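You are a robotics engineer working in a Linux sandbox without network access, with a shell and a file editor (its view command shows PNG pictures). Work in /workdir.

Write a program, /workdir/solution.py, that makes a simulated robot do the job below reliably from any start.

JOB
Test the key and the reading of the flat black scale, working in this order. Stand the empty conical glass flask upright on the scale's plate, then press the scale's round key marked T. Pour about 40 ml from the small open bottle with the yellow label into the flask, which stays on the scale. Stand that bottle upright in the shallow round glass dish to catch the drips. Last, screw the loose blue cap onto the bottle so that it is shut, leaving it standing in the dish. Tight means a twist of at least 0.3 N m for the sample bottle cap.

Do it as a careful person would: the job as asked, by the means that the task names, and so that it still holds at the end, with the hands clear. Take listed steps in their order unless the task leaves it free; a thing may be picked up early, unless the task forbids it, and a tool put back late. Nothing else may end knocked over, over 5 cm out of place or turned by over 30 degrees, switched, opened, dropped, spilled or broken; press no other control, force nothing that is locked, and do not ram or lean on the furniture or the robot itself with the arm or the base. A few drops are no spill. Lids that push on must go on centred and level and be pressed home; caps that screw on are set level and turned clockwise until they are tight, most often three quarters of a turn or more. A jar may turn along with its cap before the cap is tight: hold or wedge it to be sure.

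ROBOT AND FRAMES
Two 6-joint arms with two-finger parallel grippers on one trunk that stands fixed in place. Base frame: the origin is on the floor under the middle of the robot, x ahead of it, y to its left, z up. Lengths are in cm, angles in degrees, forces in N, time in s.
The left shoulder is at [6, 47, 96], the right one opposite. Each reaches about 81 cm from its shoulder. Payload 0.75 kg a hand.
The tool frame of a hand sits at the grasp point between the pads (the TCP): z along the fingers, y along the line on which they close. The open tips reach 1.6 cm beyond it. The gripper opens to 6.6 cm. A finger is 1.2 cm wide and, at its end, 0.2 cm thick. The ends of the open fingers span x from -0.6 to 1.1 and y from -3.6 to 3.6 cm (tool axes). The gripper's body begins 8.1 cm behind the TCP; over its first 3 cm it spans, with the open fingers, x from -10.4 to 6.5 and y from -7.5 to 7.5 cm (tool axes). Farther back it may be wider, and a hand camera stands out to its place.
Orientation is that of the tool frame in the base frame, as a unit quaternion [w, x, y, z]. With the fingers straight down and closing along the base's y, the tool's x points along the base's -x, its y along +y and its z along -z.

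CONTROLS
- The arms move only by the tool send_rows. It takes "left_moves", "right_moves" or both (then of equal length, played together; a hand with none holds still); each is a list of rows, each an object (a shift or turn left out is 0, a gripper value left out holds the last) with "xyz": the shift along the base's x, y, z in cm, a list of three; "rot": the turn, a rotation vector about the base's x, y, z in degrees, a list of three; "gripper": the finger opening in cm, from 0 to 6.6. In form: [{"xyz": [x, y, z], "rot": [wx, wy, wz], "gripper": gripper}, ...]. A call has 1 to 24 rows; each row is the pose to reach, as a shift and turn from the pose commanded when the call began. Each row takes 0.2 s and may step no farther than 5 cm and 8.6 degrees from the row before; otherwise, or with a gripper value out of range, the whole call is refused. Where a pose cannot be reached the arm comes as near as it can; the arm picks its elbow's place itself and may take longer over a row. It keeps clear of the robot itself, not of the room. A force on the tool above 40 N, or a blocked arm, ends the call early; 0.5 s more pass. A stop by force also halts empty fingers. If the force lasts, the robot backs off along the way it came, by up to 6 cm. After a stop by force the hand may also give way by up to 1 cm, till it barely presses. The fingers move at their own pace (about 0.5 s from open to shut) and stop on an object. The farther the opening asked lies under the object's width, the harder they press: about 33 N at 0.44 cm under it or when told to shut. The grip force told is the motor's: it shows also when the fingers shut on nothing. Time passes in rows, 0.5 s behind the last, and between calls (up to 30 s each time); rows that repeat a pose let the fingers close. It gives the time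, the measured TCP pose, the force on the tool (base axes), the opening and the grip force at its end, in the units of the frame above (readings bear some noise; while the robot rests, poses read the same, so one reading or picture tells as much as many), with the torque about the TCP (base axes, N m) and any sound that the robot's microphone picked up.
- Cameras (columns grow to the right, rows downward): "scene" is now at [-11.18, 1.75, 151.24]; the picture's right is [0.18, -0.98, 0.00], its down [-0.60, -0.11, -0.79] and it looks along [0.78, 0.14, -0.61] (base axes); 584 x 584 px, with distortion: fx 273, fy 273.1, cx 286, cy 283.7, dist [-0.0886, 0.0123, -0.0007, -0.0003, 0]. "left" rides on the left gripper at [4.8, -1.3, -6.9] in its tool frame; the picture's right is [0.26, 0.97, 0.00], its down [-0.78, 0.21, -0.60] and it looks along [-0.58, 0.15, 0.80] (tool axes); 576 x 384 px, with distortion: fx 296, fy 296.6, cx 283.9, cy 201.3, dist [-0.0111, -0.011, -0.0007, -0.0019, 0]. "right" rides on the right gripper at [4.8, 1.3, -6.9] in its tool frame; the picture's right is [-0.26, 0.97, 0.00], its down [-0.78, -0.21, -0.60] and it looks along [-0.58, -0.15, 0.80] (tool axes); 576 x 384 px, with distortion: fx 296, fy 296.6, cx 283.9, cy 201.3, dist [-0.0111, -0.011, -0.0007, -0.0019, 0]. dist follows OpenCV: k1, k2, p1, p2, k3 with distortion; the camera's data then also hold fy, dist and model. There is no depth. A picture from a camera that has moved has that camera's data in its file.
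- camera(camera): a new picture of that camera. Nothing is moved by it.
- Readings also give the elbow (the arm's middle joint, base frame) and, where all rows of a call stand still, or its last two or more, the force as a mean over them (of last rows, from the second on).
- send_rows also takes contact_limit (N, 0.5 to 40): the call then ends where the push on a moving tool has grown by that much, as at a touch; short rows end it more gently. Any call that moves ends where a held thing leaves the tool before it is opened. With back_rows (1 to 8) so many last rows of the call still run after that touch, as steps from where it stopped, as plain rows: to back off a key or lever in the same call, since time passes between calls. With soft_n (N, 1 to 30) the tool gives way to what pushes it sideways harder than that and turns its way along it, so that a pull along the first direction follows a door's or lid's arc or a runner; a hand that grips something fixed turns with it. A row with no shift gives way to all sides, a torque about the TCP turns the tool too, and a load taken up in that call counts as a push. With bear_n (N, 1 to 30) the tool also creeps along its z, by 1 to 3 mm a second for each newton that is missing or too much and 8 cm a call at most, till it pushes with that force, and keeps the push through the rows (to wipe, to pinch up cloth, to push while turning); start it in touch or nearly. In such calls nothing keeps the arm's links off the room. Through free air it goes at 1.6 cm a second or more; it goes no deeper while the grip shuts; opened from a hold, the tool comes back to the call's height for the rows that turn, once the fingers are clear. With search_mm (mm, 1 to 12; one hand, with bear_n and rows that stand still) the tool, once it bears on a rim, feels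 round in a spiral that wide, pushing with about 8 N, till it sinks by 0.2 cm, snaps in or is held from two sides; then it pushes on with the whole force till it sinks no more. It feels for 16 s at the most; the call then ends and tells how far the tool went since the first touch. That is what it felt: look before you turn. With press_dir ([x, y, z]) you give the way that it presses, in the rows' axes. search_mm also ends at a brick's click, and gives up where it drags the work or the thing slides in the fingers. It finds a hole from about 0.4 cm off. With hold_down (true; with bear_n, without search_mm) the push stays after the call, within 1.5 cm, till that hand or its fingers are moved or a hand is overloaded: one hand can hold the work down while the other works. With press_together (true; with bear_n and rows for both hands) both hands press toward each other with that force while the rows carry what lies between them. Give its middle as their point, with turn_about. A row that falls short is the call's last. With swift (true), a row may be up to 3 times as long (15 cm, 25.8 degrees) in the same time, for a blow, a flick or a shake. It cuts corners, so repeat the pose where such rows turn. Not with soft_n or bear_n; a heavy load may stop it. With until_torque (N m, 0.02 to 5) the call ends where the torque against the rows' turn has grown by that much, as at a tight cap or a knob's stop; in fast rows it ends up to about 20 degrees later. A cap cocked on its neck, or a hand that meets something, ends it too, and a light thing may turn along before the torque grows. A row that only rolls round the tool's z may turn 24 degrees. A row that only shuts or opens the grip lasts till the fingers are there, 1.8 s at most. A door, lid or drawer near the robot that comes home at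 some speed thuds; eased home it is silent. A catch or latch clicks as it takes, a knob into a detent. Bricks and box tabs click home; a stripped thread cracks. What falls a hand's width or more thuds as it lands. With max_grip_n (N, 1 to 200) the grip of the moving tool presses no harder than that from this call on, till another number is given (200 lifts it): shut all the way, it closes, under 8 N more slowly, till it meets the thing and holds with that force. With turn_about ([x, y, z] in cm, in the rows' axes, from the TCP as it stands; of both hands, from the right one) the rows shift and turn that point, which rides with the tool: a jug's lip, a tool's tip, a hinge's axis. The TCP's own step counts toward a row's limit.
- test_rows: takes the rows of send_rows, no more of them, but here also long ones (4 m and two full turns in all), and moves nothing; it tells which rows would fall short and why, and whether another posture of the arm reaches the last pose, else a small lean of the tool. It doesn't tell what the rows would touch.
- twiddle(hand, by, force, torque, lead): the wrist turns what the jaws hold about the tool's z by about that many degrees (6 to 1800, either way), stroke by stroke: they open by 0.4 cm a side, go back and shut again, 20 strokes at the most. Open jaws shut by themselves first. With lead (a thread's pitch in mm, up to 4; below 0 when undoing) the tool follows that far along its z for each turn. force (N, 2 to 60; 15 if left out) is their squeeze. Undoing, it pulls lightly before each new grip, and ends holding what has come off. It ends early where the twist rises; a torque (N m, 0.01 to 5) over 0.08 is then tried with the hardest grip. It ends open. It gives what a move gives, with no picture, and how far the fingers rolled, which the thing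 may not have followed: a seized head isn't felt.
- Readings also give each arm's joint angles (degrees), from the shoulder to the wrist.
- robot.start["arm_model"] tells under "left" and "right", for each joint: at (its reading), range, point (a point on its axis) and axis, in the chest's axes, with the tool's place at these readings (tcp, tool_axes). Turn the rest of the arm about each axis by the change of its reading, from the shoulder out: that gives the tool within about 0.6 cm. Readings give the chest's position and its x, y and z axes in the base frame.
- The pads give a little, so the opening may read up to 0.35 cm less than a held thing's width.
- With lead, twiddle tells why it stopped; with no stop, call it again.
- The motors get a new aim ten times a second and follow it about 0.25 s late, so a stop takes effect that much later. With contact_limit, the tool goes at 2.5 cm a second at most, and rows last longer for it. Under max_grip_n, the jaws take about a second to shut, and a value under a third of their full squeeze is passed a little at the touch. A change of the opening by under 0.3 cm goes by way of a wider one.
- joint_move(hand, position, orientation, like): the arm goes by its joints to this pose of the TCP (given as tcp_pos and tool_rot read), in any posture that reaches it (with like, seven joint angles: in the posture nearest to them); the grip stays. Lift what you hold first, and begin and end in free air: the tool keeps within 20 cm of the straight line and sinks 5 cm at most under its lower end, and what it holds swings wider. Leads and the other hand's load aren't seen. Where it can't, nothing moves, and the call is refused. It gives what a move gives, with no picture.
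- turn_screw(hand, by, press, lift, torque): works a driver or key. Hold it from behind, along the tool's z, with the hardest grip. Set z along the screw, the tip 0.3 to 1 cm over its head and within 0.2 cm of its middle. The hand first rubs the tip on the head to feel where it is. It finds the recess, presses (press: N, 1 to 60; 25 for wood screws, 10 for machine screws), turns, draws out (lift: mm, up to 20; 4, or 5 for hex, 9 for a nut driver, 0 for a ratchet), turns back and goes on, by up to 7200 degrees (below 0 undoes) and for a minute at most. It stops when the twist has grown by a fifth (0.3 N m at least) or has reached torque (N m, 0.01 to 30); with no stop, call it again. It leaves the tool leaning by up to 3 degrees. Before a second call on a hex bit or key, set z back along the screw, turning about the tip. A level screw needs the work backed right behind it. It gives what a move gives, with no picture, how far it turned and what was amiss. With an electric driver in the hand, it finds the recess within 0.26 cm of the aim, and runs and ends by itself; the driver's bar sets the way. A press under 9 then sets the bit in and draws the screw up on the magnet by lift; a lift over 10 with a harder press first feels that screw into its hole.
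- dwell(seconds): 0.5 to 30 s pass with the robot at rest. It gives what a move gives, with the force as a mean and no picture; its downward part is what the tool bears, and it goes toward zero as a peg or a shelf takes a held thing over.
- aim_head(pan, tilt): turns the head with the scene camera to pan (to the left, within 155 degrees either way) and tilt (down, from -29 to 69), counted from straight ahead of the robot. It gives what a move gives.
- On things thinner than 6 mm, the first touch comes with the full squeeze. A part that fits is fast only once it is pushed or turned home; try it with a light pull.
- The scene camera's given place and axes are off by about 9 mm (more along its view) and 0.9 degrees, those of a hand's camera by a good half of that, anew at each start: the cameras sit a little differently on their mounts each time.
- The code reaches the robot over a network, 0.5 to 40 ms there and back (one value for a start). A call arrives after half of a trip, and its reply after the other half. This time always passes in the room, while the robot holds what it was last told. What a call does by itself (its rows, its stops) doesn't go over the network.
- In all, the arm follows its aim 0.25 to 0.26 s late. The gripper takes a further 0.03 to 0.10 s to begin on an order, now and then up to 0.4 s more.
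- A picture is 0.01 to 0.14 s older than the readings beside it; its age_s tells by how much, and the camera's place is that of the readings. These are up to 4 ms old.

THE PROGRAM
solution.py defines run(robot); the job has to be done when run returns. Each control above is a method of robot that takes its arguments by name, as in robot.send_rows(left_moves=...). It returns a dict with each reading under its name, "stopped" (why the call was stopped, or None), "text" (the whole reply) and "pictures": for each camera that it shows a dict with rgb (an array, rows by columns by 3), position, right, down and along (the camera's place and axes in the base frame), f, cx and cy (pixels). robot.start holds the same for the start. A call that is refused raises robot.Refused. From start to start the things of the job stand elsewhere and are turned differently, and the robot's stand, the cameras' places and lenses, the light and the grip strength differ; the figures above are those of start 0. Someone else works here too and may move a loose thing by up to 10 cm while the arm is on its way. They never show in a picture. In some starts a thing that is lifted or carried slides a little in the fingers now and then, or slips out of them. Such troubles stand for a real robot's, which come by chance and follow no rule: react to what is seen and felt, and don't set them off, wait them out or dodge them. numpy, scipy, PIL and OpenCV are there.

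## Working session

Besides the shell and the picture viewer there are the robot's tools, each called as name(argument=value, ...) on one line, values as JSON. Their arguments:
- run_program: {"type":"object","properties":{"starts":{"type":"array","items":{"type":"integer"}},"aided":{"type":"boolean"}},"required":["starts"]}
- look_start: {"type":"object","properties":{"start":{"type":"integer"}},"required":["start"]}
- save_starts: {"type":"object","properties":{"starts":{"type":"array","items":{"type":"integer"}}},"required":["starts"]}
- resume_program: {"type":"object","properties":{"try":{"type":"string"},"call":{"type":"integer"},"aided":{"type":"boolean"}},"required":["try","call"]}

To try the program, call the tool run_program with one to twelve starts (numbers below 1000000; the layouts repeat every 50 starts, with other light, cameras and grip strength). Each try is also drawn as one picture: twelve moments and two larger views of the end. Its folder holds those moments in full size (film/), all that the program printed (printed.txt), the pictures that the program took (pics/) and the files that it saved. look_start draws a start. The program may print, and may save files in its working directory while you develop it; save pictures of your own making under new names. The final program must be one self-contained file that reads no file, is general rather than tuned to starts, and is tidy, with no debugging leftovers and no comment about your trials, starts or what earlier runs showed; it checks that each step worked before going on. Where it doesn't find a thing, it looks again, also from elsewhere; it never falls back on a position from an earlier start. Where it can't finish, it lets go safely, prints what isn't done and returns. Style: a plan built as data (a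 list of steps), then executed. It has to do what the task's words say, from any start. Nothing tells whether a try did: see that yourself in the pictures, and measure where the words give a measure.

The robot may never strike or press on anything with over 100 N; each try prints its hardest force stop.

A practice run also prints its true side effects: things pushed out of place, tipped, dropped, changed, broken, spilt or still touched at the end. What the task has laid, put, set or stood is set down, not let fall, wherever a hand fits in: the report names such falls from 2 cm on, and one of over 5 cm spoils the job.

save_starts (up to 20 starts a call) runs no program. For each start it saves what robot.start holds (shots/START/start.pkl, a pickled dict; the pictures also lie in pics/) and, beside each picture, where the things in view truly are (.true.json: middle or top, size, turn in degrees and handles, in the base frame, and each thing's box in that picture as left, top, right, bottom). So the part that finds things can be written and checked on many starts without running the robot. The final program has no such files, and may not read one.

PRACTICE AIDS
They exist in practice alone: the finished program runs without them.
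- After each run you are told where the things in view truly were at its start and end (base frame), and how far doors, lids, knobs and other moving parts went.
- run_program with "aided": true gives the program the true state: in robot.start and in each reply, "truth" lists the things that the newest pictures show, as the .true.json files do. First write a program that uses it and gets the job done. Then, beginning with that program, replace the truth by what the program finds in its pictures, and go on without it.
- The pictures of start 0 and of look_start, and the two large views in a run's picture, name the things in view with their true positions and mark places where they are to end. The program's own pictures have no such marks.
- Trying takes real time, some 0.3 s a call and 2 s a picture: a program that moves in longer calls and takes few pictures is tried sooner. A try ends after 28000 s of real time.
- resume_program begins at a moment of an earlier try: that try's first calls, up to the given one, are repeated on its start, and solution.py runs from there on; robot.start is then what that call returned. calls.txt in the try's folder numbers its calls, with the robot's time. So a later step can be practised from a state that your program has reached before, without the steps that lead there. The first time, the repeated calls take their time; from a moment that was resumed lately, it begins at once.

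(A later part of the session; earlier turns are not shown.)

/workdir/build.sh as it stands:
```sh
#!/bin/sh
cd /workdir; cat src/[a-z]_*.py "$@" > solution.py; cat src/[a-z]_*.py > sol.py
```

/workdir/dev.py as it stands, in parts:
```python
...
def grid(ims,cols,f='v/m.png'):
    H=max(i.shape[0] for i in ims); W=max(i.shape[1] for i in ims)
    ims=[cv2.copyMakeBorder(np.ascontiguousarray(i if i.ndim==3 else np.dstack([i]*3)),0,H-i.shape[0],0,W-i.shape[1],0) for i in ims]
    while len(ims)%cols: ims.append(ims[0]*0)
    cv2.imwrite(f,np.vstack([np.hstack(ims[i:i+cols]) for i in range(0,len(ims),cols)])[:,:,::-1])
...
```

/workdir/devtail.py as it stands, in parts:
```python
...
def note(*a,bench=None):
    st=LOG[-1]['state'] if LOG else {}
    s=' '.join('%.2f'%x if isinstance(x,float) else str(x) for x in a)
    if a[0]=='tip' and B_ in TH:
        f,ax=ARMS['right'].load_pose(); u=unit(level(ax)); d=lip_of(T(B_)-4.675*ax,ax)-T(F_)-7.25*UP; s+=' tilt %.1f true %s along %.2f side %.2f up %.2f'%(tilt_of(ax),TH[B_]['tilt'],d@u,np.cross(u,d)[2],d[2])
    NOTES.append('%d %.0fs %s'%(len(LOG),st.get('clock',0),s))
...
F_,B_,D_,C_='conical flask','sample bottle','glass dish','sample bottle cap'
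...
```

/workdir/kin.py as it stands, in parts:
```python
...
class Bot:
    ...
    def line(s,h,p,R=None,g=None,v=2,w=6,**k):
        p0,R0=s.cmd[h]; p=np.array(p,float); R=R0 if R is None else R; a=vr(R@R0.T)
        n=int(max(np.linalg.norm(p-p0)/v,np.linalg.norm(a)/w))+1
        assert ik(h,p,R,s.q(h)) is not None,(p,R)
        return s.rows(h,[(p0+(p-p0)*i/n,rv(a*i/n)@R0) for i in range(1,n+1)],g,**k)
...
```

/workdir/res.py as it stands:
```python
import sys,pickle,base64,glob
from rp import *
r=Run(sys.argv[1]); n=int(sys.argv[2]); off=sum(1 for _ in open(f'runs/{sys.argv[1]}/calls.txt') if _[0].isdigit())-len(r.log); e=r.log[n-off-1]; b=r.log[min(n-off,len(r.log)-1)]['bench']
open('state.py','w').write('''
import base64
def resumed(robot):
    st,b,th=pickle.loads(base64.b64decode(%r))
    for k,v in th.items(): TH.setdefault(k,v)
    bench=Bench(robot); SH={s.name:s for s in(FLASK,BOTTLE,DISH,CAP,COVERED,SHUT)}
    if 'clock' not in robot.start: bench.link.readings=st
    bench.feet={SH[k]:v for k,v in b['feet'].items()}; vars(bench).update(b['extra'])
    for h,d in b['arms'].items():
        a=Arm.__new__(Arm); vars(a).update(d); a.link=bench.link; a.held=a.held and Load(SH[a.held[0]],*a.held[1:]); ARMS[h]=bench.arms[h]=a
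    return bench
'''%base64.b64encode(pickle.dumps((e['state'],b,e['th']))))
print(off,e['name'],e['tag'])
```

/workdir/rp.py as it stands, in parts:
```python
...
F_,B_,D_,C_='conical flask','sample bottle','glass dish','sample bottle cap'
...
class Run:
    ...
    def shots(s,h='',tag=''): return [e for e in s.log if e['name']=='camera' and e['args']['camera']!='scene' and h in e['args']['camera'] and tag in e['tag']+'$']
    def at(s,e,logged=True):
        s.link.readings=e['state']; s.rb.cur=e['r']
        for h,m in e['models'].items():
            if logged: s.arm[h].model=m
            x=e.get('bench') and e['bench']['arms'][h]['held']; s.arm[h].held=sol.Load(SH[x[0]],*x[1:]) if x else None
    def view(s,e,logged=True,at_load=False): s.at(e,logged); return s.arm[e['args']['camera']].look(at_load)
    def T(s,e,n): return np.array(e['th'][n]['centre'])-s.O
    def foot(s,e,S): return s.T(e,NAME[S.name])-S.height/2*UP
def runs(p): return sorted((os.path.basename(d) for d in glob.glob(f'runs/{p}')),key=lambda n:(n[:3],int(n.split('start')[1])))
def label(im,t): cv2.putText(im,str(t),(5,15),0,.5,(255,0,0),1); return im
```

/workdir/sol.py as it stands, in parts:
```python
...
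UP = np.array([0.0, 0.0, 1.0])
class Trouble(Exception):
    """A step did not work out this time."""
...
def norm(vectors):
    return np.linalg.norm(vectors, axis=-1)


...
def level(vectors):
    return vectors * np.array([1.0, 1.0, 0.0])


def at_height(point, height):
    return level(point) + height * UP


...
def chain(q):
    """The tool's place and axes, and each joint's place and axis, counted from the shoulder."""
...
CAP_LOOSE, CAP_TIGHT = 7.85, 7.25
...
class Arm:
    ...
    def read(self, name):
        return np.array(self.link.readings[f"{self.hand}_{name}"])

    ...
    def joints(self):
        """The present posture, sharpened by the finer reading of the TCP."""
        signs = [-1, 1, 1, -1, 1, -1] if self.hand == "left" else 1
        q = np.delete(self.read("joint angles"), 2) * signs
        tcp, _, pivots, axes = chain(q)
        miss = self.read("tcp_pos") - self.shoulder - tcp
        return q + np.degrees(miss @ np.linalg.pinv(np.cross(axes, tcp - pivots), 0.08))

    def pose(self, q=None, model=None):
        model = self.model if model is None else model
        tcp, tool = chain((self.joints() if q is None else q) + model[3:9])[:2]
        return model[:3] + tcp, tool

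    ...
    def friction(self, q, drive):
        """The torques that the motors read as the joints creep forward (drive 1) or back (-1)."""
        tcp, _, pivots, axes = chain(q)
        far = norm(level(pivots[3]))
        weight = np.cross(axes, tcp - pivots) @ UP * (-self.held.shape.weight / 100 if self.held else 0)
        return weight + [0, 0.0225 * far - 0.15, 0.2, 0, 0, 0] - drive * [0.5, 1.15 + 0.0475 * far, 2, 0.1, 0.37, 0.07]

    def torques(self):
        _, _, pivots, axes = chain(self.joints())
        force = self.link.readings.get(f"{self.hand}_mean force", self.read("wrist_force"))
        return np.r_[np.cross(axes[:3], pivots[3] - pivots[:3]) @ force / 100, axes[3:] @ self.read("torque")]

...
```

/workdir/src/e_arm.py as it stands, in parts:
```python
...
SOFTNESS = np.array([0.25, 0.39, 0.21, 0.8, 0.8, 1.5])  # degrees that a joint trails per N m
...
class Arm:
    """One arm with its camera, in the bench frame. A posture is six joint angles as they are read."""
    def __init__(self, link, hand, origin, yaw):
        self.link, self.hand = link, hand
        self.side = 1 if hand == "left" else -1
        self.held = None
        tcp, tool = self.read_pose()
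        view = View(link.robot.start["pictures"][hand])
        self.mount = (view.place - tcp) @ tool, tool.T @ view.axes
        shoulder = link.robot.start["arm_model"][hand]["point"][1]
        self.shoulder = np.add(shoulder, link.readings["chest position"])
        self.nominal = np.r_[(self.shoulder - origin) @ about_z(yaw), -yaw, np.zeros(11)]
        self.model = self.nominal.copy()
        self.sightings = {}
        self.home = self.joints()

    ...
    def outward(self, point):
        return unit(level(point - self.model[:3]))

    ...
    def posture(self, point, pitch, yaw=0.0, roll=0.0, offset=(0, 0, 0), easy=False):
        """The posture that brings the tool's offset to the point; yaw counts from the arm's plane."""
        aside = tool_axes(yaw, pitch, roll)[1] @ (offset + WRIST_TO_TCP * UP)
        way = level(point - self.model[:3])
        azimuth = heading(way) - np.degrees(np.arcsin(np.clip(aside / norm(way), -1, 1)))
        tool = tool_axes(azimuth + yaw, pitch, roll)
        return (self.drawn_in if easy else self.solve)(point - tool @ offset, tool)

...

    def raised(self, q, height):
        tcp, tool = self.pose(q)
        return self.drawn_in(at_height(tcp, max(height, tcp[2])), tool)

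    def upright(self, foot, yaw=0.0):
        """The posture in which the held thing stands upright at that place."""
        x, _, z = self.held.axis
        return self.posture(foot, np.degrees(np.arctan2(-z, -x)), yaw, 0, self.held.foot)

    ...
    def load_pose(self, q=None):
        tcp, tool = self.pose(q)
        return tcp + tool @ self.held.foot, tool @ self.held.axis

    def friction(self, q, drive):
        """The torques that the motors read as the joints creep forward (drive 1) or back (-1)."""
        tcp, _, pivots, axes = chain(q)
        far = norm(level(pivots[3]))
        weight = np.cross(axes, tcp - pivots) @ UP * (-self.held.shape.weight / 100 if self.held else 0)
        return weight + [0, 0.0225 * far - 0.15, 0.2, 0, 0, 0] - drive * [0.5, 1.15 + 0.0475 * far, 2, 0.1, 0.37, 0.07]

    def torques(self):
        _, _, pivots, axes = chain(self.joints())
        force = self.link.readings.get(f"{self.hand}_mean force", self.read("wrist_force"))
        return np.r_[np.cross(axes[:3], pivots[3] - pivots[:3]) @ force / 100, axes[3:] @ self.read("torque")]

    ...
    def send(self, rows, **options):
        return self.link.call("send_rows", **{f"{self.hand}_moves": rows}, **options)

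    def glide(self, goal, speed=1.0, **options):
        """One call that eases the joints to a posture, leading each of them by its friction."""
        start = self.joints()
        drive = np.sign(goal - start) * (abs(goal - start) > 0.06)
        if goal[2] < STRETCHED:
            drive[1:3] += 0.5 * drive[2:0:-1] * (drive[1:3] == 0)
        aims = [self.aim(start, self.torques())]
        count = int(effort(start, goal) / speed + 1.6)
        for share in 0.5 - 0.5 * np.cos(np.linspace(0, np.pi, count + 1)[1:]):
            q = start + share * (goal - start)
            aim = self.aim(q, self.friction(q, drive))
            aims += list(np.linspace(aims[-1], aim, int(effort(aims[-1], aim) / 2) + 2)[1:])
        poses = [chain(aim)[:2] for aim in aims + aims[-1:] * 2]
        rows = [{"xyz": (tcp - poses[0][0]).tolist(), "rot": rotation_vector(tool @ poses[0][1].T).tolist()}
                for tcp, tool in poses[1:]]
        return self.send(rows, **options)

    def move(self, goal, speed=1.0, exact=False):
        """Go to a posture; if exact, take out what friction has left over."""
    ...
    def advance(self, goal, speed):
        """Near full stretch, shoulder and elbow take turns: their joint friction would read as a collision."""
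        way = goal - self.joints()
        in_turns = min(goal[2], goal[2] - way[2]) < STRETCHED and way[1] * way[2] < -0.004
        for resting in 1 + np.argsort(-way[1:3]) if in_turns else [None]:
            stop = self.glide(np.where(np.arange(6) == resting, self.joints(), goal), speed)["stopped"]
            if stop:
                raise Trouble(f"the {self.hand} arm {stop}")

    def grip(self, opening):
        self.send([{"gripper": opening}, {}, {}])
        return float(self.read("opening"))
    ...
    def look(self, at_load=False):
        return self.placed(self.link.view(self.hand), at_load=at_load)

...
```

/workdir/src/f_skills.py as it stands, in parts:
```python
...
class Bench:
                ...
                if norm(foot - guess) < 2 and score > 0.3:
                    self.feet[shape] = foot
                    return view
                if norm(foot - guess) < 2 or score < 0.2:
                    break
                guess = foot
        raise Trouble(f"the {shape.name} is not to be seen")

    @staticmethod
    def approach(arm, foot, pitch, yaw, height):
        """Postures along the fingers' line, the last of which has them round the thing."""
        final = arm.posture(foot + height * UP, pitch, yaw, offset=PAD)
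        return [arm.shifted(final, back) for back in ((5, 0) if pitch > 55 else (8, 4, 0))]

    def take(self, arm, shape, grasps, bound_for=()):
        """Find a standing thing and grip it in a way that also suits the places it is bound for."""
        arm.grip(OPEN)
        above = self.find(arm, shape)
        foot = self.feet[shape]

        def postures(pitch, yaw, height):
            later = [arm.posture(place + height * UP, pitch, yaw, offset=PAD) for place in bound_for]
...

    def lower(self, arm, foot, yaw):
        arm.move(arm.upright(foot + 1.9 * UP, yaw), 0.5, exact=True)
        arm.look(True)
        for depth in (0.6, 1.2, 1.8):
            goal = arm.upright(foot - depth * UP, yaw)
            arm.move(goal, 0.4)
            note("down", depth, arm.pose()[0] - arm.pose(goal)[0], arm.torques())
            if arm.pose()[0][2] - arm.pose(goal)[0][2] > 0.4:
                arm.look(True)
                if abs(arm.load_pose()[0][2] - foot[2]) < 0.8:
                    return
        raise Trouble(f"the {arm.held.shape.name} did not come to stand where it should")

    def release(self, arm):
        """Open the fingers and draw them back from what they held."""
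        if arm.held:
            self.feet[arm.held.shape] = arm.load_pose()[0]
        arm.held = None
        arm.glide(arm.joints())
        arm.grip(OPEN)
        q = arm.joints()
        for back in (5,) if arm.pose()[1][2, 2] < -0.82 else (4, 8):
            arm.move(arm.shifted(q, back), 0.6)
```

```bash
cd /workdir && sed -n '/stand_flask$/,$p' runs/027_start4/notes.txt | grep -v 'detour\|STEP' | tail -n +6 | cut -c1-140; echo == 21; tail -12 runs/027_start21/notes.txt | cut -c1-140
```

```text
59 117s   exact stand_flask/pick/take 2 [-0.02  0.02  0.05]
61 119s   held flask err [ 0.19 -0.01 -0.05] tilt 0.46 0 op 3.43
63 121s   held flask err [ 0.17 -0.07 -0.06] tilt 0.77 1 op 3.43
63 121s room left [0] 1.50
68 131s   exact stand_flask/set_down/lower 3 [-0.08  0.03 -0.08]
69 131s   held flask err [ 0.1  -0.16  0.07] tilt 0.22 1 op 3.43
70 133s down 0.60 [ 0.16 -0.4   0.62] [-0.66 -3.6  -4.71  0.15  0.33  0.11]
71 133s   held flask err [ 0.22 -0.3  -0.02] tilt 1.30 1 op 3.43
77 143s   loc stand_flask/find flask [ 1.84 -0.34  1.8 ] 0.57 err [ 0.14 -0.14  0.05]
81 148s   loc press_key/find flask [ 1.88 -0.08  1.8 ] 0.65 err [0.18 0.12 0.05]
82 150s room right [65  0] 2.10
86 156s   exact press_key/go 4 [-0.02  0.1   0.44]
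88 159s   exact press_key/go 2 [-0.05  0.11  0.04]
89 160s key [0.08 0.14 0.24]
90 162s HEARD press_key click
90 162s key [0.09 0.13 0.04]
97 171s   loc pour/pick/take/find bottle [  0.74 -22.62   0.  ] 0.55 err [-0.16 -0.02 -0.03]
97 171s room right [30. 24.  3.] 1.72
99 174s   loc pour/pick/take bottle [  0.82 -22.58   0.  ] 0.47 err [-0.08  0.02 -0.03]
99 174s   loc pour/pick/take bottle [  0.82 -22.58   0.  ] 0.47 err [-0.08  0.02 -0.03]
99 174s   loc pour/pick/take bottle [  0.78 -22.62   0.  ] 0.55 err [-0.12 -0.02 -0.03]
106 187s   exact pour/pick/take 4 [0.06 0.01 0.2 ]
108 189s   held bottle err [-0.1   0.06 -0.02] tilt 0.08 0 op 5.54
110 191s   held bottle err [-0.1   0.02 -0.03] tilt 0.52 1 op 5.54
110 191s ready [ 45.    25.02  79.83 -88.14  17.    13.49]
117 211s   exact pour 6 [0.01 0.15 0.07]
118 211s   held bottle err [-0.03  0.05 -0.  ] tilt 54.23 54 op 5.54
120 215s   held bottle err [-0.04  0.01 -0.01] tilt 63.42 63 op 5.54
120 215s tip 63 [ 44.91  25.1   79.29 -78.8   16.99  17.8 ] tilt 63.4 true 63 along -0.47 side -0.35 up 2.19
122 216s   held bottle err [0.02 0.04 0.04] tilt 65.36 65 op 5.54
122 216s tip 66 [ 44.96  25.09  79.28 -75.4   17.01  11.8 ] tilt 65.4 true 65 along -0.30 side -0.23 up 1.62
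124 219s   held bottle err [-0.    0.03 -0.03] tilt 76.25 76 op 5.54
124 219s tip 76 [ 44.96  25.05  79.29 -85.6   17.02  10.5 ] tilt 76.2 true 76 along -0.45 side -0.23 up 1.56
134 225s   held bottle err [-0.06  0.05  0.03] tilt 81.09 81 op 5.54
134 225s tip 81 [ 45.12  24.95  79.28 -85.99  17.02   5.3 ] tilt 81.1 true 81 along -0.39 side -0.16 up 1.15
144 231s   held bottle err [-0.03  0.08  0.05] tilt 63.99 64 op 5.54
144 231s tip 64 [ 45.    24.93  79.02 -72.41  17.37  10.2 ] tilt 64.0 true 64 along -0.37 side -0.20 up 1.84
148 238s   held bottle err [-0.02  0.07  0.06] tilt 30.65 31 op 5.54
148 238s   loc stand_bottle/find dish [-12.22 -20.24   0.  ] 0.50 err [0.08 0.06 0.05]
152 251s   exact stand_bottle/set_down/lower 1 [-0.05 -0.07  0.04]
153 251s   held bottle err [-0.07  0.09  0.01] tilt 0.17 0 op 5.54
154 253s down 0.60 [0.32 0.17 0.63] [-0.14 -2.53 -2.08  0.01 -0.4  -0.03]
155 253s   held bottle err [-0.11  0.02  0.01] tilt 0.98 0 op 5.54
163 268s   loc stand_bottle/find bottle [-11.72 -20.     0.4 ] 0.59 err [ 0.08  0.1  -0.02]
163 268s   loc stand_bottle dish [-12.42 -20.2    0.  ] 0.43 err [-0.12  0.1   0.05]
169 279s   loc lay_cap/pick/take/find cap [-16.58  -4.96   0.  ] 0.53 err [-0.08  0.04  0.05]
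169 279s room right [90.    0.    1.45] 1.56
171 282s   loc lay_cap/pick/take cap [-16.58  -5.04   0.  ] 0.53 err [-0.08 -0.04  0.05]
171 282s   loc lay_cap/pick/take cap [-16.58  -5.04   0.  ] 0.53 err [-0.08 -0.04  0.05]
171 282s   loc lay_cap/pick/take cap [-16.58  -5.     0.  ] 0.59 err [-0.08  0.    0.05]
175 287s   exact lay_cap/pick/take 3 [0.04 0.03 0.02]
177 288s   held cap err [-0.06 -0.11 -0.05] tilt 0.07 0 op 5.07
179 290s   held cap err [-0.07 -0.11 -0.02] tilt 0.50 1 op 5.07
181 293s   held cap err [-0.11 -0.02 -0.06] tilt 15.12 15 op 5.07
181 293s   loc lay_cap/find bottle [-11.56 -20.     0.4 ] 0.60 err [ 0.24  0.1  -0.02]
186 302s   exact lay_cap/set_down/lower 4 [ 0.09  0.09 -0.07]
187 302s   held cap err [-0.17 -0.11 -0.08] tilt 0.13 0 op 5.07
188 303s down 0.60 [0.09 0.06 0.89] [ 0.53 -6.12 -7.05  0.01  0.51 -0.04]
189 303s   held cap err [-0.35 -0.23 -0.12] tilt 1.38 32 op 5.03
194 310s   loc lay_cap/find covered bottle [ -9.64 -19.     0.4 ] 0.20 err [ 1.36  0.6  -0.5 ]
196 311s   loc lay_cap/find covered bottle [-11.64 -20.     0.4 ] 0.20 err [-0.64 -0.4  -0.5 ]
198 314s   loc lay_cap/find/guesses/spot covered bottle [-11.   -19.74   0.  ] 0.37 err [-0.   -0.14 -0.9 ]
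200 317s   loc lay_cap/find covered bottle [ -9.66 -18.4    0.  ] 0.21 err [ 1.34  1.2  -0.9 ]
202 319s   loc lay_cap/find/guesses/spot covered bottle [-11.2  -19.54   0.  ] 0.28 err [-0.2   0.06 -0.9 ]
204 322s   loc lay_cap/find covered bottle [ -9.54 -18.34   0.  ] 0.19 err [ 1.46  1.26 -0.9 ]
206 324s   loc lay_cap/find/guesses/spot covered bottle [-14.16 -22.96   0.  ] 0.17 err [-3.16 -3.36 -0.9 ]
208 326s   loc lay_cap/find covered bottle [-15.28 -21.96   0.  ] 0.19 err [-4.28 -2.36 -0.9 ]
208 326s TROUBLE the covered bottle is not to be seen
208 326s CRASH run:1054/lay_cap:993/find:764 Trouble('the covered bottle is not to be seen')
== 21
64 121s   held flask err [ 0.05 -0.14  2.22] tilt 0.10 3 op 3.56
64 121s room left [0] 1.50
70 134s   exact stand_flask/set_down/lower 4 [ 0.08 -0.05  0.51]
71 134s   held flask err [ 0.12 -0.31  2.27] tilt 0.74 2 op 3.56
72 136s down 0.60 [ 0.24 -0.13  2.92] [ 0.38 -5.87 -6.45  0.02  0.41  0.02]
73 136s   held flask err [ 0.36 -0.5   2.3 ] tilt 3.79 2 op 3.56
74 138s down 1.20 [-0.03  0.07  3.57] [ 0.38 -7.63 -7.84  0.25  0.34  0.2 ]
75 138s   held flask err [ 0.29 -0.37  2.26] tilt 3.43 3 op 3.56
76 140s down 1.80 [-0.01  0.01  4.09] [ 0.29 -8.65 -7.04  0.2   0.29  0.16]
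77 140s   held flask err [ 0.34 -0.48  2.19] tilt 4.09 2 op 3.56
77 140s TROUBLE the flask did not come to stand where it should
77 140s CRASH run:1054/stand_flask:890/set_down:815/lower:828 Trouble('the flask did not come to stand where it should')
```

```bash
cd /workdir && for s in 37 35; do echo == $s; grep 'tip\|exact\|/take ' runs/027_start$s/notes.txt | cut -c1-140 | sed 's/\[ *[0-9. -]*\] tilt/tilt/'; sed -n '/STEP stand_bottle/,$p' runs/027_start$s/notes.txt | grep 'held\|down\|find'| cut -c1-140; done
```

```text
== 37
55 110s   loc stand_flask/pick/take flask [-2.2 17.5  0. ] 0.10 err [0.   3.6  0.05]
55 110s   loc stand_flask/pick/take flask [-1.66 19.5   0.  ] 0.01 err [0.54 5.6  0.05]
62 119s   loc stand_flask/pick/take flask [-2.74 13.92  0.  ] 0.49 err [-0.54  0.02  0.05]
62 119s   loc stand_flask/pick/take flask [-2.52 13.88  0.  ] 0.49 err [-0.32 -0.02  0.05]
62 119s   loc stand_flask/pick/take flask [-2.2  13.84  0.  ] 0.57 err [ 0.   -0.06  0.05]
67 131s   exact stand_flask/pick/take 2 [ 0.01 -0.02  0.08]
74 141s   exact stand_flask/set_down/lower 2 [ 0.03  0.1  -0.06]
94 174s   exact press_key/go 5 [ 0.04  0.03 -0.27]
98 179s   exact press_key/go 4 [-0.08 -0.02 -0.06]
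109 196s   loc pour/pick/take bottle [  4.3  -22.58   0.  ] 0.37 err [ 0.4   0.22 -0.03]
109 196s   loc pour/pick/take bottle [  4.28 -22.58   0.  ] 0.37 err [ 0.38  0.22 -0.03]
109 196s   loc pour/pick/take bottle [  3.88 -22.82   0.  ] 0.41 err [-0.02 -0.02 -0.03]
115 207s   exact pour/pick/take 4 [-0.02 -0.02  0.11]
134 242s   exact pour 14 [-0.02 -0.03  0.37]
137 246s tip 63 tilt 63.4 true 63 along -0.79 side 0.09 up 2.39
139 248s tip 66 tilt 66.4 true 66 along -0.50 side 0.05 up 1.93
141 250s tip 76 tilt 76.1 true 76 along -0.66 side -0.02 up 1.38
151 256s tip 81 tilt 81.3 true 81 along -0.76 side -0.10 up 1.83
161 262s tip 64 tilt 64.0 true 64 along -0.77 side 0.11 up 2.03
177 294s   exact stand_bottle/set_down/lower 3 [-0.01 -0.02 -0.  ]
194 322s   loc lay_cap/pick/take cap [-16.5   -5.02   0.  ] 0.47 err [-0.   -0.02  0.05]
194 322s   loc lay_cap/pick/take cap [-16.5   -5.02   0.  ] 0.47 err [-0.   -0.02  0.05]
194 322s   loc lay_cap/pick/take cap [-16.5   -5.06   0.  ] 0.55 err [-0.   -0.06  0.05]
196 325s   exact lay_cap/pick/take 1 [-0.05 -0.04 -0.05]
207 340s   exact lay_cap/set_down/lower 4 [ 0.12  0.06 -0.31]
172 282s   held bottle err [0.17 0.01 0.2 ] tilt 29.77 30 op 5.5
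172 282s   loc stand_bottle/find dish [-11.6 -24.5   0. ] 0.39 err [0.3  0.1  0.05]
177 294s   exact stand_bottle/set_down/lower 3 [-0.01 -0.02 -0.  ]
178 294s   held bottle err [-0.01 -0.02  0.07] tilt 0.14 0 op 5.5
179 297s down 0.60 [0.2  0.03 0.64] [-0.33 -2.56 -2.08  0.14 -0.37  0.1 ]
180 297s   held bottle err [-0.02  0.03  0.02] tilt 1.13 1 op 5.5
188 312s   loc stand_bottle/find bottle [-11.1 -24.5   0.4] 0.55 err [ 0.2   0.   -0.02]
192 319s   loc lay_cap/pick/take/find cap [-16.54  -5.06   0.  ] 0.52 err [-0.04 -0.06  0.05]
198 326s   held cap err [-0.13 -0.13 -0.05] tilt 0.12 1 op 5.11
200 328s   held cap err [-0.13 -0.16 -0.13] tilt 0.20 0 op 5.11
202 331s   held cap err [ 0.03 -0.25 -0.03] tilt 15.17 15 op 5.11
202 331s   loc lay_cap/find bottle [-11.02 -24.42   0.4 ] 0.55 err [ 0.28  0.08 -0.02]
207 340s   exact lay_cap/set_down/lower 4 [ 0.12  0.06 -0.31]
208 340s   held cap err [ 0.01 -0.07 -0.11] tilt 0.23 1 op 5.11
209 342s down 0.60 [0.31 0.2  1.72] [-0.09 -6.43 -6.67  0.01  0.43 -0.01]
210 342s   held cap err [ 0.01 -0.1  -0.17] tilt 2.16 6 op 5.07
211 344s down 1.20 [0.3  0.18 2.34] [-0.06 -6.49 -6.88  0.12  0.45  0.06]
212 344s   held cap err [ 0.02 -0.11 -0.16] tilt 3.14 5 op 5.07
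213 345s down 1.80 [0.27 0.2  2.84] [ 0.32 -7.07 -7.09  0.    0.3   0.  ]
214 345s   held cap err [-0.01 -0.1  -0.16] tilt 3.29 9 op 5.11
214 345s CRASH run:1054/lay_cap:989/set_down:815/lower:828 Trouble('the cap did not come to stand where it should')
== 35
55 110s   loc stand_flask/pick/take flask [-6.22 19.34  0.  ] 0.51 err [ 0.38 -0.26  0.05]
55 110s   loc stand_flask/pick/take flask [-6.22 19.34  0.  ] 0.51 err [ 0.38 -0.26  0.05]
55 110s   loc stand_flask/pick/take flask [-6.34 19.58  0.  ] 0.60 err [ 0.26 -0.02  0.05]
59 121s   exact stand_flask/pick/take 1 [-0.03 -0.06 -0.08]
68 136s   exact stand_flask/set_down/lower 3 [ 0.03 -0.01  0.12]
87 166s   exact press_key/go 4 [ 0.1  -0.    0.16]
88 168s   exact press_key/go 1 [-0.04  0.    0.01]
98 182s   loc pour/pick/take bottle [  5.84 -24.58   0.  ] 0.42 err [-0.16  0.02 -0.03]
98 182s   loc pour/pick/take bottle [  5.84 -24.58   0.  ] 0.42 err [-0.16  0.02 -0.03]
98 182s   loc pour/pick/take bottle [  5.88 -24.58   0.  ] 0.51 err [-0.12  0.02 -0.03]
104 192s   exact pour/pick/take 4 [-0.02 -0.   -0.11]
113 209s   exact pour 4 [-0.01 -0.02 -0.03]
116 212s tip 63 tilt 63.5 true 63 along -0.90 side 0.20 up 1.98
118 214s tip 66 tilt 65.9 true 66 along -0.47 side 0.12 up 1.57
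120 217s tip 76 tilt 75.7 true 75 along -0.67 side 0.16 up 1.41
130 223s tip 81 tilt 81.4 true 81 along -0.79 side 0.10 up 1.32
140 229s tip 64 tilt 64.1 true 64 along -0.53 side 0.17 up 1.93
151 250s   exact stand_bottle/set_down/lower 4 [-0.05 -0.07  0.05]
168 277s   loc lay_cap/pick/take cap [-16.62  -5.     0.  ] 0.54 err [-0.12  0.    0.05]
168 277s   loc lay_cap/pick/take cap [-16.62  -5.     0.  ] 0.54 err [-0.12  0.    0.05]
168 277s   loc lay_cap/pick/take cap [-16.62  -4.96   0.  ] 0.59 err [-0.12  0.04  0.05]
170 280s   exact lay_cap/pick/take 1 [0.04 0.04 0.01]
178 291s   exact lay_cap/set_down/lower 1 [ 0.01 -0.05  0.01]
192 307s   loc bring_near/slide/take covered bottle [ -3.4  -25.46   0.4 ] 0.31 err [ 2.9   0.44 -0.4 ]
192 307s   loc bring_near/slide/take covered bottle [ -6.32 -25.8    0.4 ] 0.02 err [-0.02  0.1  -0.4 ]
198 316s   loc bring_near/slide/take covered bottle [ -3.32 -25.46   0.4 ] 0.31 err [ 2.98  0.44 -0.4 ]
198 316s   loc bring_near/slide/take covered bottle [ -6.28 -25.84   0.4 ] 0.02 err [ 0.02  0.06 -0.4 ]
204 325s   loc bring_near/slide/take covered bottle [ -3.28 -25.42   0.4 ] 0.32 err [ 3.02  0.48 -0.4 ]
204 325s   loc bring_near/slide/take covered bottle [ -6.28 -25.8    0.4 ] 0.01 err [ 0.02  0.1  -0.4 ]
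145 238s   held bottle err [0.19 0.21 0.22] tilt 19.68 20 op 5.42
145 238s   loc stand_bottle/find dish [ -6.88 -25.92   0.  ] 0.57 err [ 0.22 -0.02  0.05]
151 250s   exact stand_bottle/set_down/lower 4 [-0.05 -0.07  0.05]
152 250s   held bottle err [0.18 0.11 0.32] tilt 0.20 0 op 5.42
153 253s down 0.60 [0.35 0.12 0.85] [-0.16 -2.72 -2.66  0.01  0.19 -0.03]
154 253s   held bottle err [0.14 0.2  0.23] tilt 1.27 0 op 5.42
162 267s   loc stand_bottle/find bottle [ -6.72 -25.92   0.4 ] 0.58 err [-0.02  0.08 -0.02]
166 275s   loc lay_cap/pick/take/find cap [-16.58  -4.92   0.  ] 0.53 err [-0.08  0.08  0.05]
172 282s   held cap err [-0.1   0.02 -0.05] tilt 0.11 0 op 5.08
174 283s   held cap err [-0.1   0.05  0.05] tilt 0.80 1 op 5.08
176 286s   held cap err [-0.17 -0.1  -0.02] tilt 14.88 15 op 5.08
176 286s   loc lay_cap/find bottle [ -6.68 -25.96   0.4 ] 0.58 err [ 0.02  0.04 -0.02]
178 291s   exact lay_cap/set_down/lower 1 [ 0.01 -0.05  0.01]
179 291s   held cap err [-0.16 -0.01 -0.09] tilt 0.17 0 op 4.99
180 293s down 0.60 [0.16 0.07 0.79] [-0.05 -6.7  -6.44 -0.08  0.43 -0.  ]
181 293s   held cap err [-0.31 -0.09 -0.11] tilt 0.93 22 op 4.99
186 299s   loc lay_cap/find covered bottle [ -6.72 -26.04   0.4 ] 0.38 err [-0.42 -0.14 -0.4 ]
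190 304s   loc bring_near/slide/take/find covered bottle [ -6.72 -26.04   0.4 ] 0.38 err [-0.42 -0.14 -0.4 ]
196 313s   loc bring_near/slide/take/find covered bottle [ -6.68 -26.04   0.4 ] 0.39 err [-0.38 -0.14 -0.4 ]
202 322s   loc bring_near/slide/take/find covered bottle [ -6.68 -26.04   0.4 ] 0.38 err [-0.38 -0.14 -0.4 ]
```

```bash
cd /workdir; python3 - <<'E'
from rp import *
r=Run('027_start21'); a=r.arm['left']
for e in r.log[58:66]:
    r.at(e); print(e['i'],e['tag'],a.pose()[0],a.read('opening'),a.read('gripper_force'),r.T(e,F_),e['th'][F_]['tilt'],e['state']['clock'])
# friction edges
for n in runs('027*'):
    r=Run(n)
    for h in('left','right'):
        a=r.arm[h]; prev=None; D={}
        for e in r.log:
            if e['name']!='send_rows' or h+'_moves' not in e['args']: continue
            r.at(e); q=a.joints()
            if prev is not None and 'lower' not in e['tag']:
                d=np.sign(q-prev); res=(a.torques()-a.friction(q,d))*sol.SOFTNESS*-d
                for j in(0,1,2,3,4):
                    if 0.3<abs(q-prev)[j]: D.setdefault((j+1,int(d[j])),[]).append(res[j])
            prev=q
        print(n,h[0],' '.join('%d%s %5.2f/%.2f'%(k[0],'-+'[k[1]>0],np.median(v),np.median(abs(v-np.median(v)))*1.5) for k,v in sorted(D.items())))
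ims=[]
r=Run('027_start21'); ims+=[label(r.view(e).rgb.astype(np.uint8),e['tag']) for e in r.shots('left','pick$')]
r=Run('027_start4'); ims+=[label(r.view(e).rgb.astype(np.uint8),e['tag']) for e in r.shots('right','pour/pick$')[1:]+r.shots('right','pour$')[:1]+r.shots('right','lay_cap/set_down')]
grid(ims,3)
E
```

```text
59 stand_flask/pick/take [-5.22 27.38 12.65] 6.6 0.0 [-5.3 27.3  7.2] 0 116.6
60 stand_flask/pick/take [-5.33 27.44 12.57] 6.6 0.0 [-5.3 27.3  7.2] 0 117.7
61 stand_flask/pick/take/grip [-5.37 27.43 12.54] 3.43 33.1 [-5.3 27.3  7.2] 0 119.0
62 stand_flask/pick [-5.37 27.43 12.54] 3.43 33.1 [-5.3 27.3  7.2] 0 119.0
63 stand_flask/pick [-5.37 27.39 16.01] 3.56 32.7 [-5.1 27.3  8.5] 3 120.9
64 stand_flask/pick [-5.37 27.39 16.01] 3.56 32.7 [-5.1 27.3  8.5] 3 120.9
65 stand_flask/set_down/go [ 0.46 13.91 18.39] 3.56 33.2 [ 0.7 13.8 10.8] 3 124.7
66 stand_flask/set_down/go [ 1.58  0.35 16.79] 3.56 32.9 [1.8 0.3 9.2] 3 128.4
027_start4 l 1- -0.04/0.05 1+ -0.07/0.04 2- -0.11/0.14 2+ -0.17/0.15 3-  0.05/0.08 3+  0.01/0.12 4- -0.02/0.06 4+ -0.01/0.06 5- -0.01/0.03 5+ -0.02/0.07
027_start4 r 1- -0.07/0.04 1+ -0.06/0.05 2- -0.12/0.08 2+ -0.13/0.22 3- -0.01/0.10 3+  0.02/0.04 4- -0.04/0.05 4+ -0.02/0.03 5- -0.01/0.05 5+ -0.01/0.03
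027_start21 l 1- -0.08/0.03 1+ -0.07/0.04 2- -0.11/0.09 2+ -0.14/0.21 3- -0.03/0.10 3+ -0.04/0.07 4- -0.02/0.03 4+ -0.05/0.03 5-  0.03/0.03 5+  0.00/0.03
027_start21 r 1- -0.05/0.03 1+ -0.09/0.07 2- -0.31/0.13 2+ -0.39/0.07 3-  0.06/0.03 3+ -0.04/0.05 4- -0.02/0.02 4+ -0.01/0.00 5- -0.03/0.14 5+ -0.08/0.17
027_start35 l 1- -0.05/0.05 1+ -0.05/0.05 2- -0.19/0.14 2+ -0.25/0.11 3- -0.07/0.14 3+ -0.04/0.07 4-  0.00/0.02 4+  0.00/0.01 5-  0.04/0.05 5+ -0.05/0.14
027_start35 r 1- -0.06/0.03 1+ -0.05/0.03 2- -0.24/0.19 2+ -0.15/0.28 3-  0.09/0.05 3+  0.06/0.08 4- -0.06/0.07 4+  0.01/0.08 5-  0.00/0.06 5+ -0.01/0.04
027_start37 l 1- -0.09/0.05 1+ -0.08/0.03 2- -0.20/0.18 2+ -0.27/0.15 3- -0.05/0.08 3+ -0.09/0.19 4-  0.00/0.03 4+  0.00/0.04 5-  0.05/0.06 5+  0.03/0.03
027_start37 r 1- -0.07/0.03 1+ -0.04/0.07 2- -0.03/0.11 2+ -0.01/0.19 3- -0.09/0.17 3+ -0.03/0.09 4- -0.07/0.10 4+  0.00/0.07 5- -0.08/0.08 5+ -0.06/0.05
```

View /workdir/v/m.png

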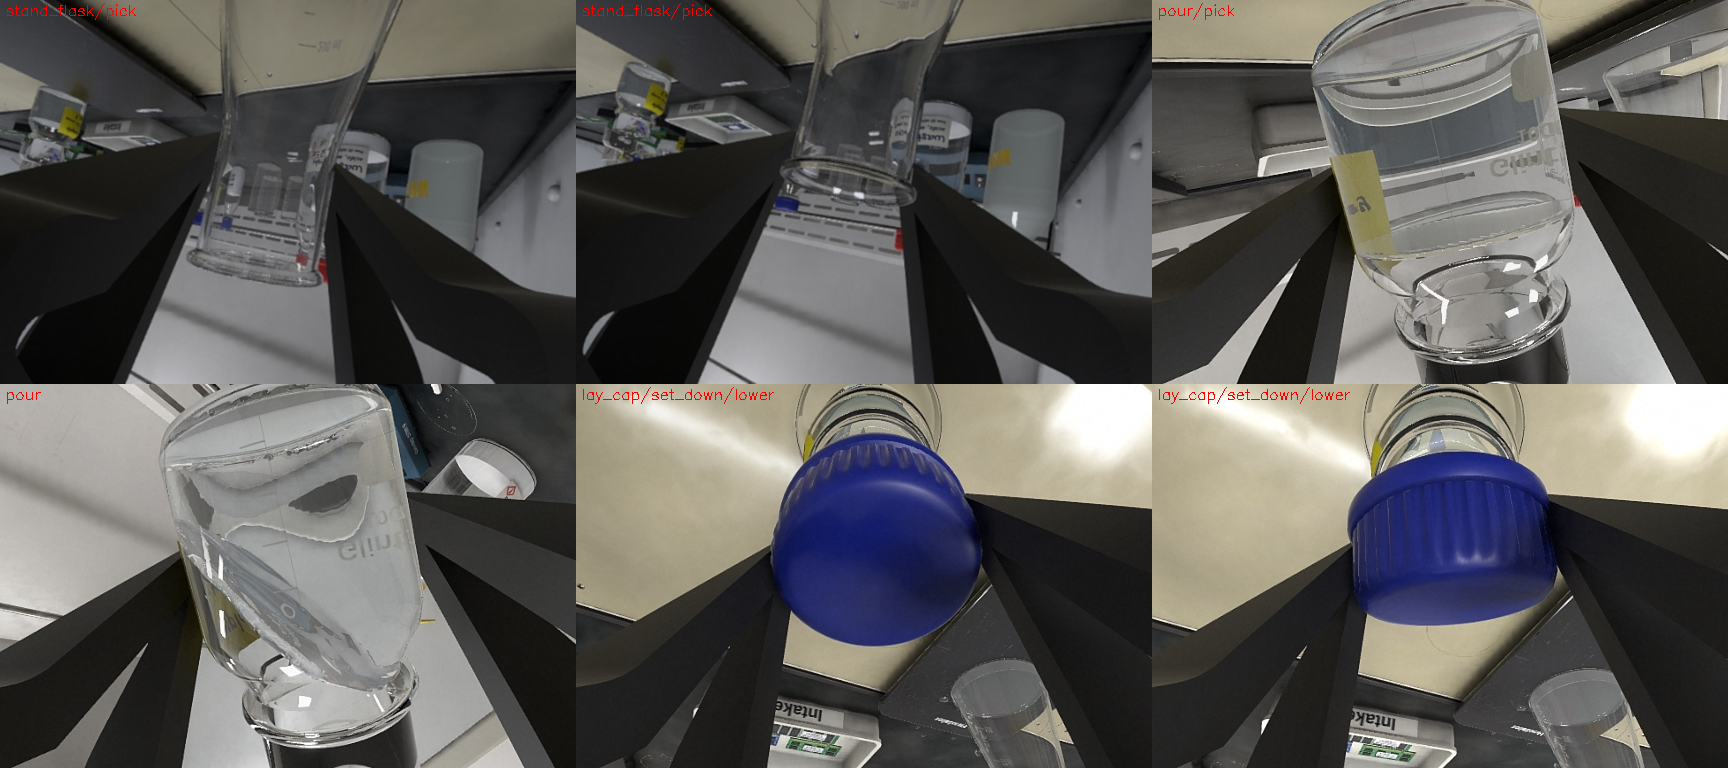

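```bash
cd /workdir && python3 - <<'E'
p='src/e_arm.py'; s=open(p).read()
a=s.index('    def friction(self, q, drive):'); b=s.index('    def torques(self):')
s=s[:a]+'''    def friction(self, q):
        """The middle and the half width of the band of motor torques within which each joint sticks."""
        tcp, _, pivots, axes = chain(q)
        far = norm(level(pivots[3]))
        weight = np.cross(axes, tcp - pivots) @ UP * (-self.held.shape.weight / 100 if self.held else 0)
        return (weight + [0, 0.0225 * far - 0.15, 0.2, 0, 0, 0],
                self.drag * [0.3, 1.0 + 0.042 * far, 2, 0.09, 0.37, 0.07])

'''+s[b:]
s=s.replace('''            aim = self.aim(q, self.friction(q, drive))
''','''            middle, half = self.friction(q)
            aim = self.aim(q, middle - drive * half)
''')
s=s.replace("        self.held = None\n        tcp, tool","        self.held = None\n        self.drag = np.ones(6)\n        tcp, tool")
s=s.replace('''                raise Trouble(f"the {self.hand} arm {stop}")
''','''                raise Trouble(f"the {self.hand} arm {stop}")
        shortfall = (goal - self.joints()) * np.sign(way) / (SOFTNESS * self.friction(goal)[1])
        self.drag = np.clip(self.drag + 0.3 * shortfall.clip(-0.3, 0.3) * (abs(way) > 0.15), 0.5, 1.6)
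''')
open(p,'w').write(s)
p='src/f_skills.py'; s=open(p).read()
a=s.index('    def lower(self'); b=s.index('    def release(self')
s=s[:a]+'''    def lower(self, arm, foot, yaw):
        arm.move(arm.sunk(arm.upright(foot, yaw), -1.9), 0.5, exact=True)
        arm.look(True)
        if abs(self.feel_down(arm, foot[2])) > 0.7:
            raise Trouble(f"the {arm.held.shape.name} did not come to stand where it should")

    @staticmethod
    def feel_down(arm, floor):
        """Lower the held thing gently till it sinks no more. Gives how far it then is above the floor."""
        start, gaps = arm.joints(), [arm.load_pose()[0][2] - floor]
        for depth in np.arange(0.4, gaps[0] + 1.6, 0.4):
            arm.glide(arm.sunk(start, depth))
            gaps.append(arm.load_pose()[0][2] - floor)
            if depth > 0.5 and gaps[-2] - gaps[-1] < 0.17:
                break
        note("down", np.array(gaps), arm.torques())
        return gaps[-1]

'''+s[b:]
open(p,'w').write(s)
p='src/e_arm.py'; s=open(p).read()
s=s.replace('''    def raised(self, q, height):''','''    @staticmethod
    def sunk(q, depth):
        """The posture with the hand lowered by the shoulder alone, which keeps it best on its line."""
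        return q + [0, np.degrees(depth / norm(level(chain(q)[0]))), 0, 0, 0, 0]

    def raised(self, q, height):''')
open(p,'w').write(s)
p='res.py'; s=open(p).read(); open(p,'w').write(s.replace("a=Arm.__new__(Arm);","a=Arm.__new__(Arm); a.drag=np.ones(6);"))
E
cat > e15.py <<'E'
def main(robot):
    b=resumed(robot); a=b.arms['right']
    def see():
        a.look(True); u=a.outward(T(B_)); d=T(C_)-T(B_); return 'off %.2f %.2f z %.1f tilt %s/%s'%(d@u,np.cross(u,d)[2],T(C_)[2],TH[C_]['tilt'],TH[B_]['tilt'])
    def target(ex,ey):
        a.look(True); f,ax=a.load_pose(); err=level(f+1.25*ax-T(C_)); u=a.outward(T(B_))
        return at_height(T(B_),.4+CAP_LOOSE)+err+ex*u+ey*np.cross(UP,u),u
    for ex,ey in[(0,0),(.12,0),(-.12,0),(0,.12),(0,-.12),(.22,0),(-.22,0),(0,.22),(0,-.22)]:
        spot,u=target(ex,ey)
        a.move(a.sunk(a.upright(spot+1.4*UP),-.6),.5,exact=True); s=see(); d=a.load_pose()[0]-spot
        g=b.feel_down(a,spot[2]); note('R plain',ex,ey,'miss',np.array([d@u,np.cross(u,d)[2]]),s,'->',float(g),see())
        a.move(a.sunk(a.joints(),g-2.2),.5)
    for ex,ey in[(0,0),(.3,0),(-.3,0),(0,.3),(0,-.3),(.25,.25)]:
        spot,u=target(ex,ey)
        x,_,z=a.held.axis; pitch=np.degrees(np.arctan2(-z,-x)); edge=a.held.foot+2.3*np.array([-z,0,x])
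        hook=lambda lean,out,up: a.posture(spot+(out-2.3)*u+up*UP,pitch-lean,0,0,edge)
        a.move(hook(15,-.5,2.3),.5); a.move(hook(15,-.5,1.0),.3,exact=True); s1=see()
        a.move(hook(15,.4,1.0),.2); s2=see(); a.move(hook(0,.4,.7),.3); s3=see(); a.move(hook(0,0,.6),.3)
        g=b.feel_down(a,spot[2]); note('R hook',ex,ey,s1,'|',s2,'|',s3,'->',float(g),see())
        a.move(a.sunk(a.joints(),g-2.2),.5)
    spot,u=target(.25,.15)
    a.move(a.upright(spot+1.9*UP),.5,exact=True)
    r=a.send([{},{},{}],bear_n=5,search_mm=5); note('R search',see(),[(k,v) for k,v in r.items() if not k.startswith(('left','right','truth','text','chest','head','pict'))])
E
./build.sh; python3 res.py 027_start35 179; tail -30 runs/027_start35/calls.txt | head -7 | cut -c1-100; ./build.sh devtail.py state.py e15.py
```

```text
0 camera lay_cap/set_down/lower
175 286.1 s send_rows
176 286.1 s camera
177 289.6 s send_rows
178 290.9 s send_rows
179 290.9 s camera
180 292.7 s send_rows
181 292.7 s camera
```

resume_program(try="027_start35", call=179, aided=true)

```text
start 35: the program ran to its end; ended at 500 s after 193 calls; force stops 0; side effects: sample bottle/cap is still touched; picture: runs/028_start35/film.png
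truly, at the start (base frame, cm): conical flask middle [42.4, 9.6, 97.2], turned 36.0 degrees; bench scale pan top [50.8, -10.0, 91.8], turned -90.0 degrees; bench scale tare button middle [40.4, -15.5, 91.9], slid to -0.0 (shut 0.0, open 0.2); sample bottle middle [55.0, -34.6, 94.7], turned 61.0 degrees; glass dish middle [41.9, -35.9, 90.7], turned -95.0 degrees; hood light switch middle [50.9, 35.0, 130.0], turned to 14.0 degrees (shut -14.0, open 14.0); fan switch middle [50.9, 35.0, 137.0], turned to 14.0 degrees (shut -14.0, open 14.0); sample bottle cap middle [32.5, -15.0, 91.2], turned -90.0 degrees
truly, at the end (base frame, cm): conical flask middle [50.8, -10.0, 99.0], turned 32.0 degrees; bench scale pan top [50.8, -10.0, 91.8], turned -90.0 degrees; bench scale tare button middle [40.4, -15.5, 91.9], slid to -0.0 (shut 0.0, open 0.2); sample bottle middle [43.1, -35.3, 95.1], turned 66.0 degrees; glass dish middle [42.5, -34.9, 90.7], turned -96.0 degrees; sample bottle cap middle [43.1, -35.4, 99.3], turned -111.0 degrees; hood light switch middle [50.9, 35.0, 130.0], turned to 14.0 degrees (shut -14.0, open 14.0); memory module middle [66.2, -24.5, 90.5], turned -85.0 degrees; bench scale middle [49.0, -10.0, 90.9], turned -90.0 degrees; intake tray middle [69.5, -25.0, 91.6], turned -86.0 degrees; memory module middle [69.6, -25.2, 90.5], turned -87.0 degrees; memory module middle [67.9, -52.8, 91.9], turned -116.0 degrees; fan switch middle [50.9, 35.0, 137.0], turned to 14.0 degrees (shut -14.0, open 14.0); laptop memory module middle [73.3, -28.5, 90.5], turned -84.0 degrees; memory module middle [68.5, -54.0, 91.9], turned -116.0 degrees; memory module middle [68.8, -55.9, 93.3], turned -116.0 degrees
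truly, parts that move: bench scale tare button slides from 0 (shut) to 2 (open) mm: -0 at the start, -0 to 1.5 on the way, -0 at the end; hood light switch turns from -14 (shut) to 14 (open) degrees: 14 at the start, 14 to 14 on the way, 14 at the end; fan switch turns from -14 (shut) to 14 (open) degrees: 14 at the start, 14 to 14 on the way, 14 at the end; stirrer speed dial turns from 0 (shut) to 270 (open) degrees: 0 at the start, 0 to 0 on the way, 0 at the end; right waste cupboard door turns from 0 (shut) to 108 (open) degrees: 0 at the start, 0 to 0 on the way, 0 at the end
```

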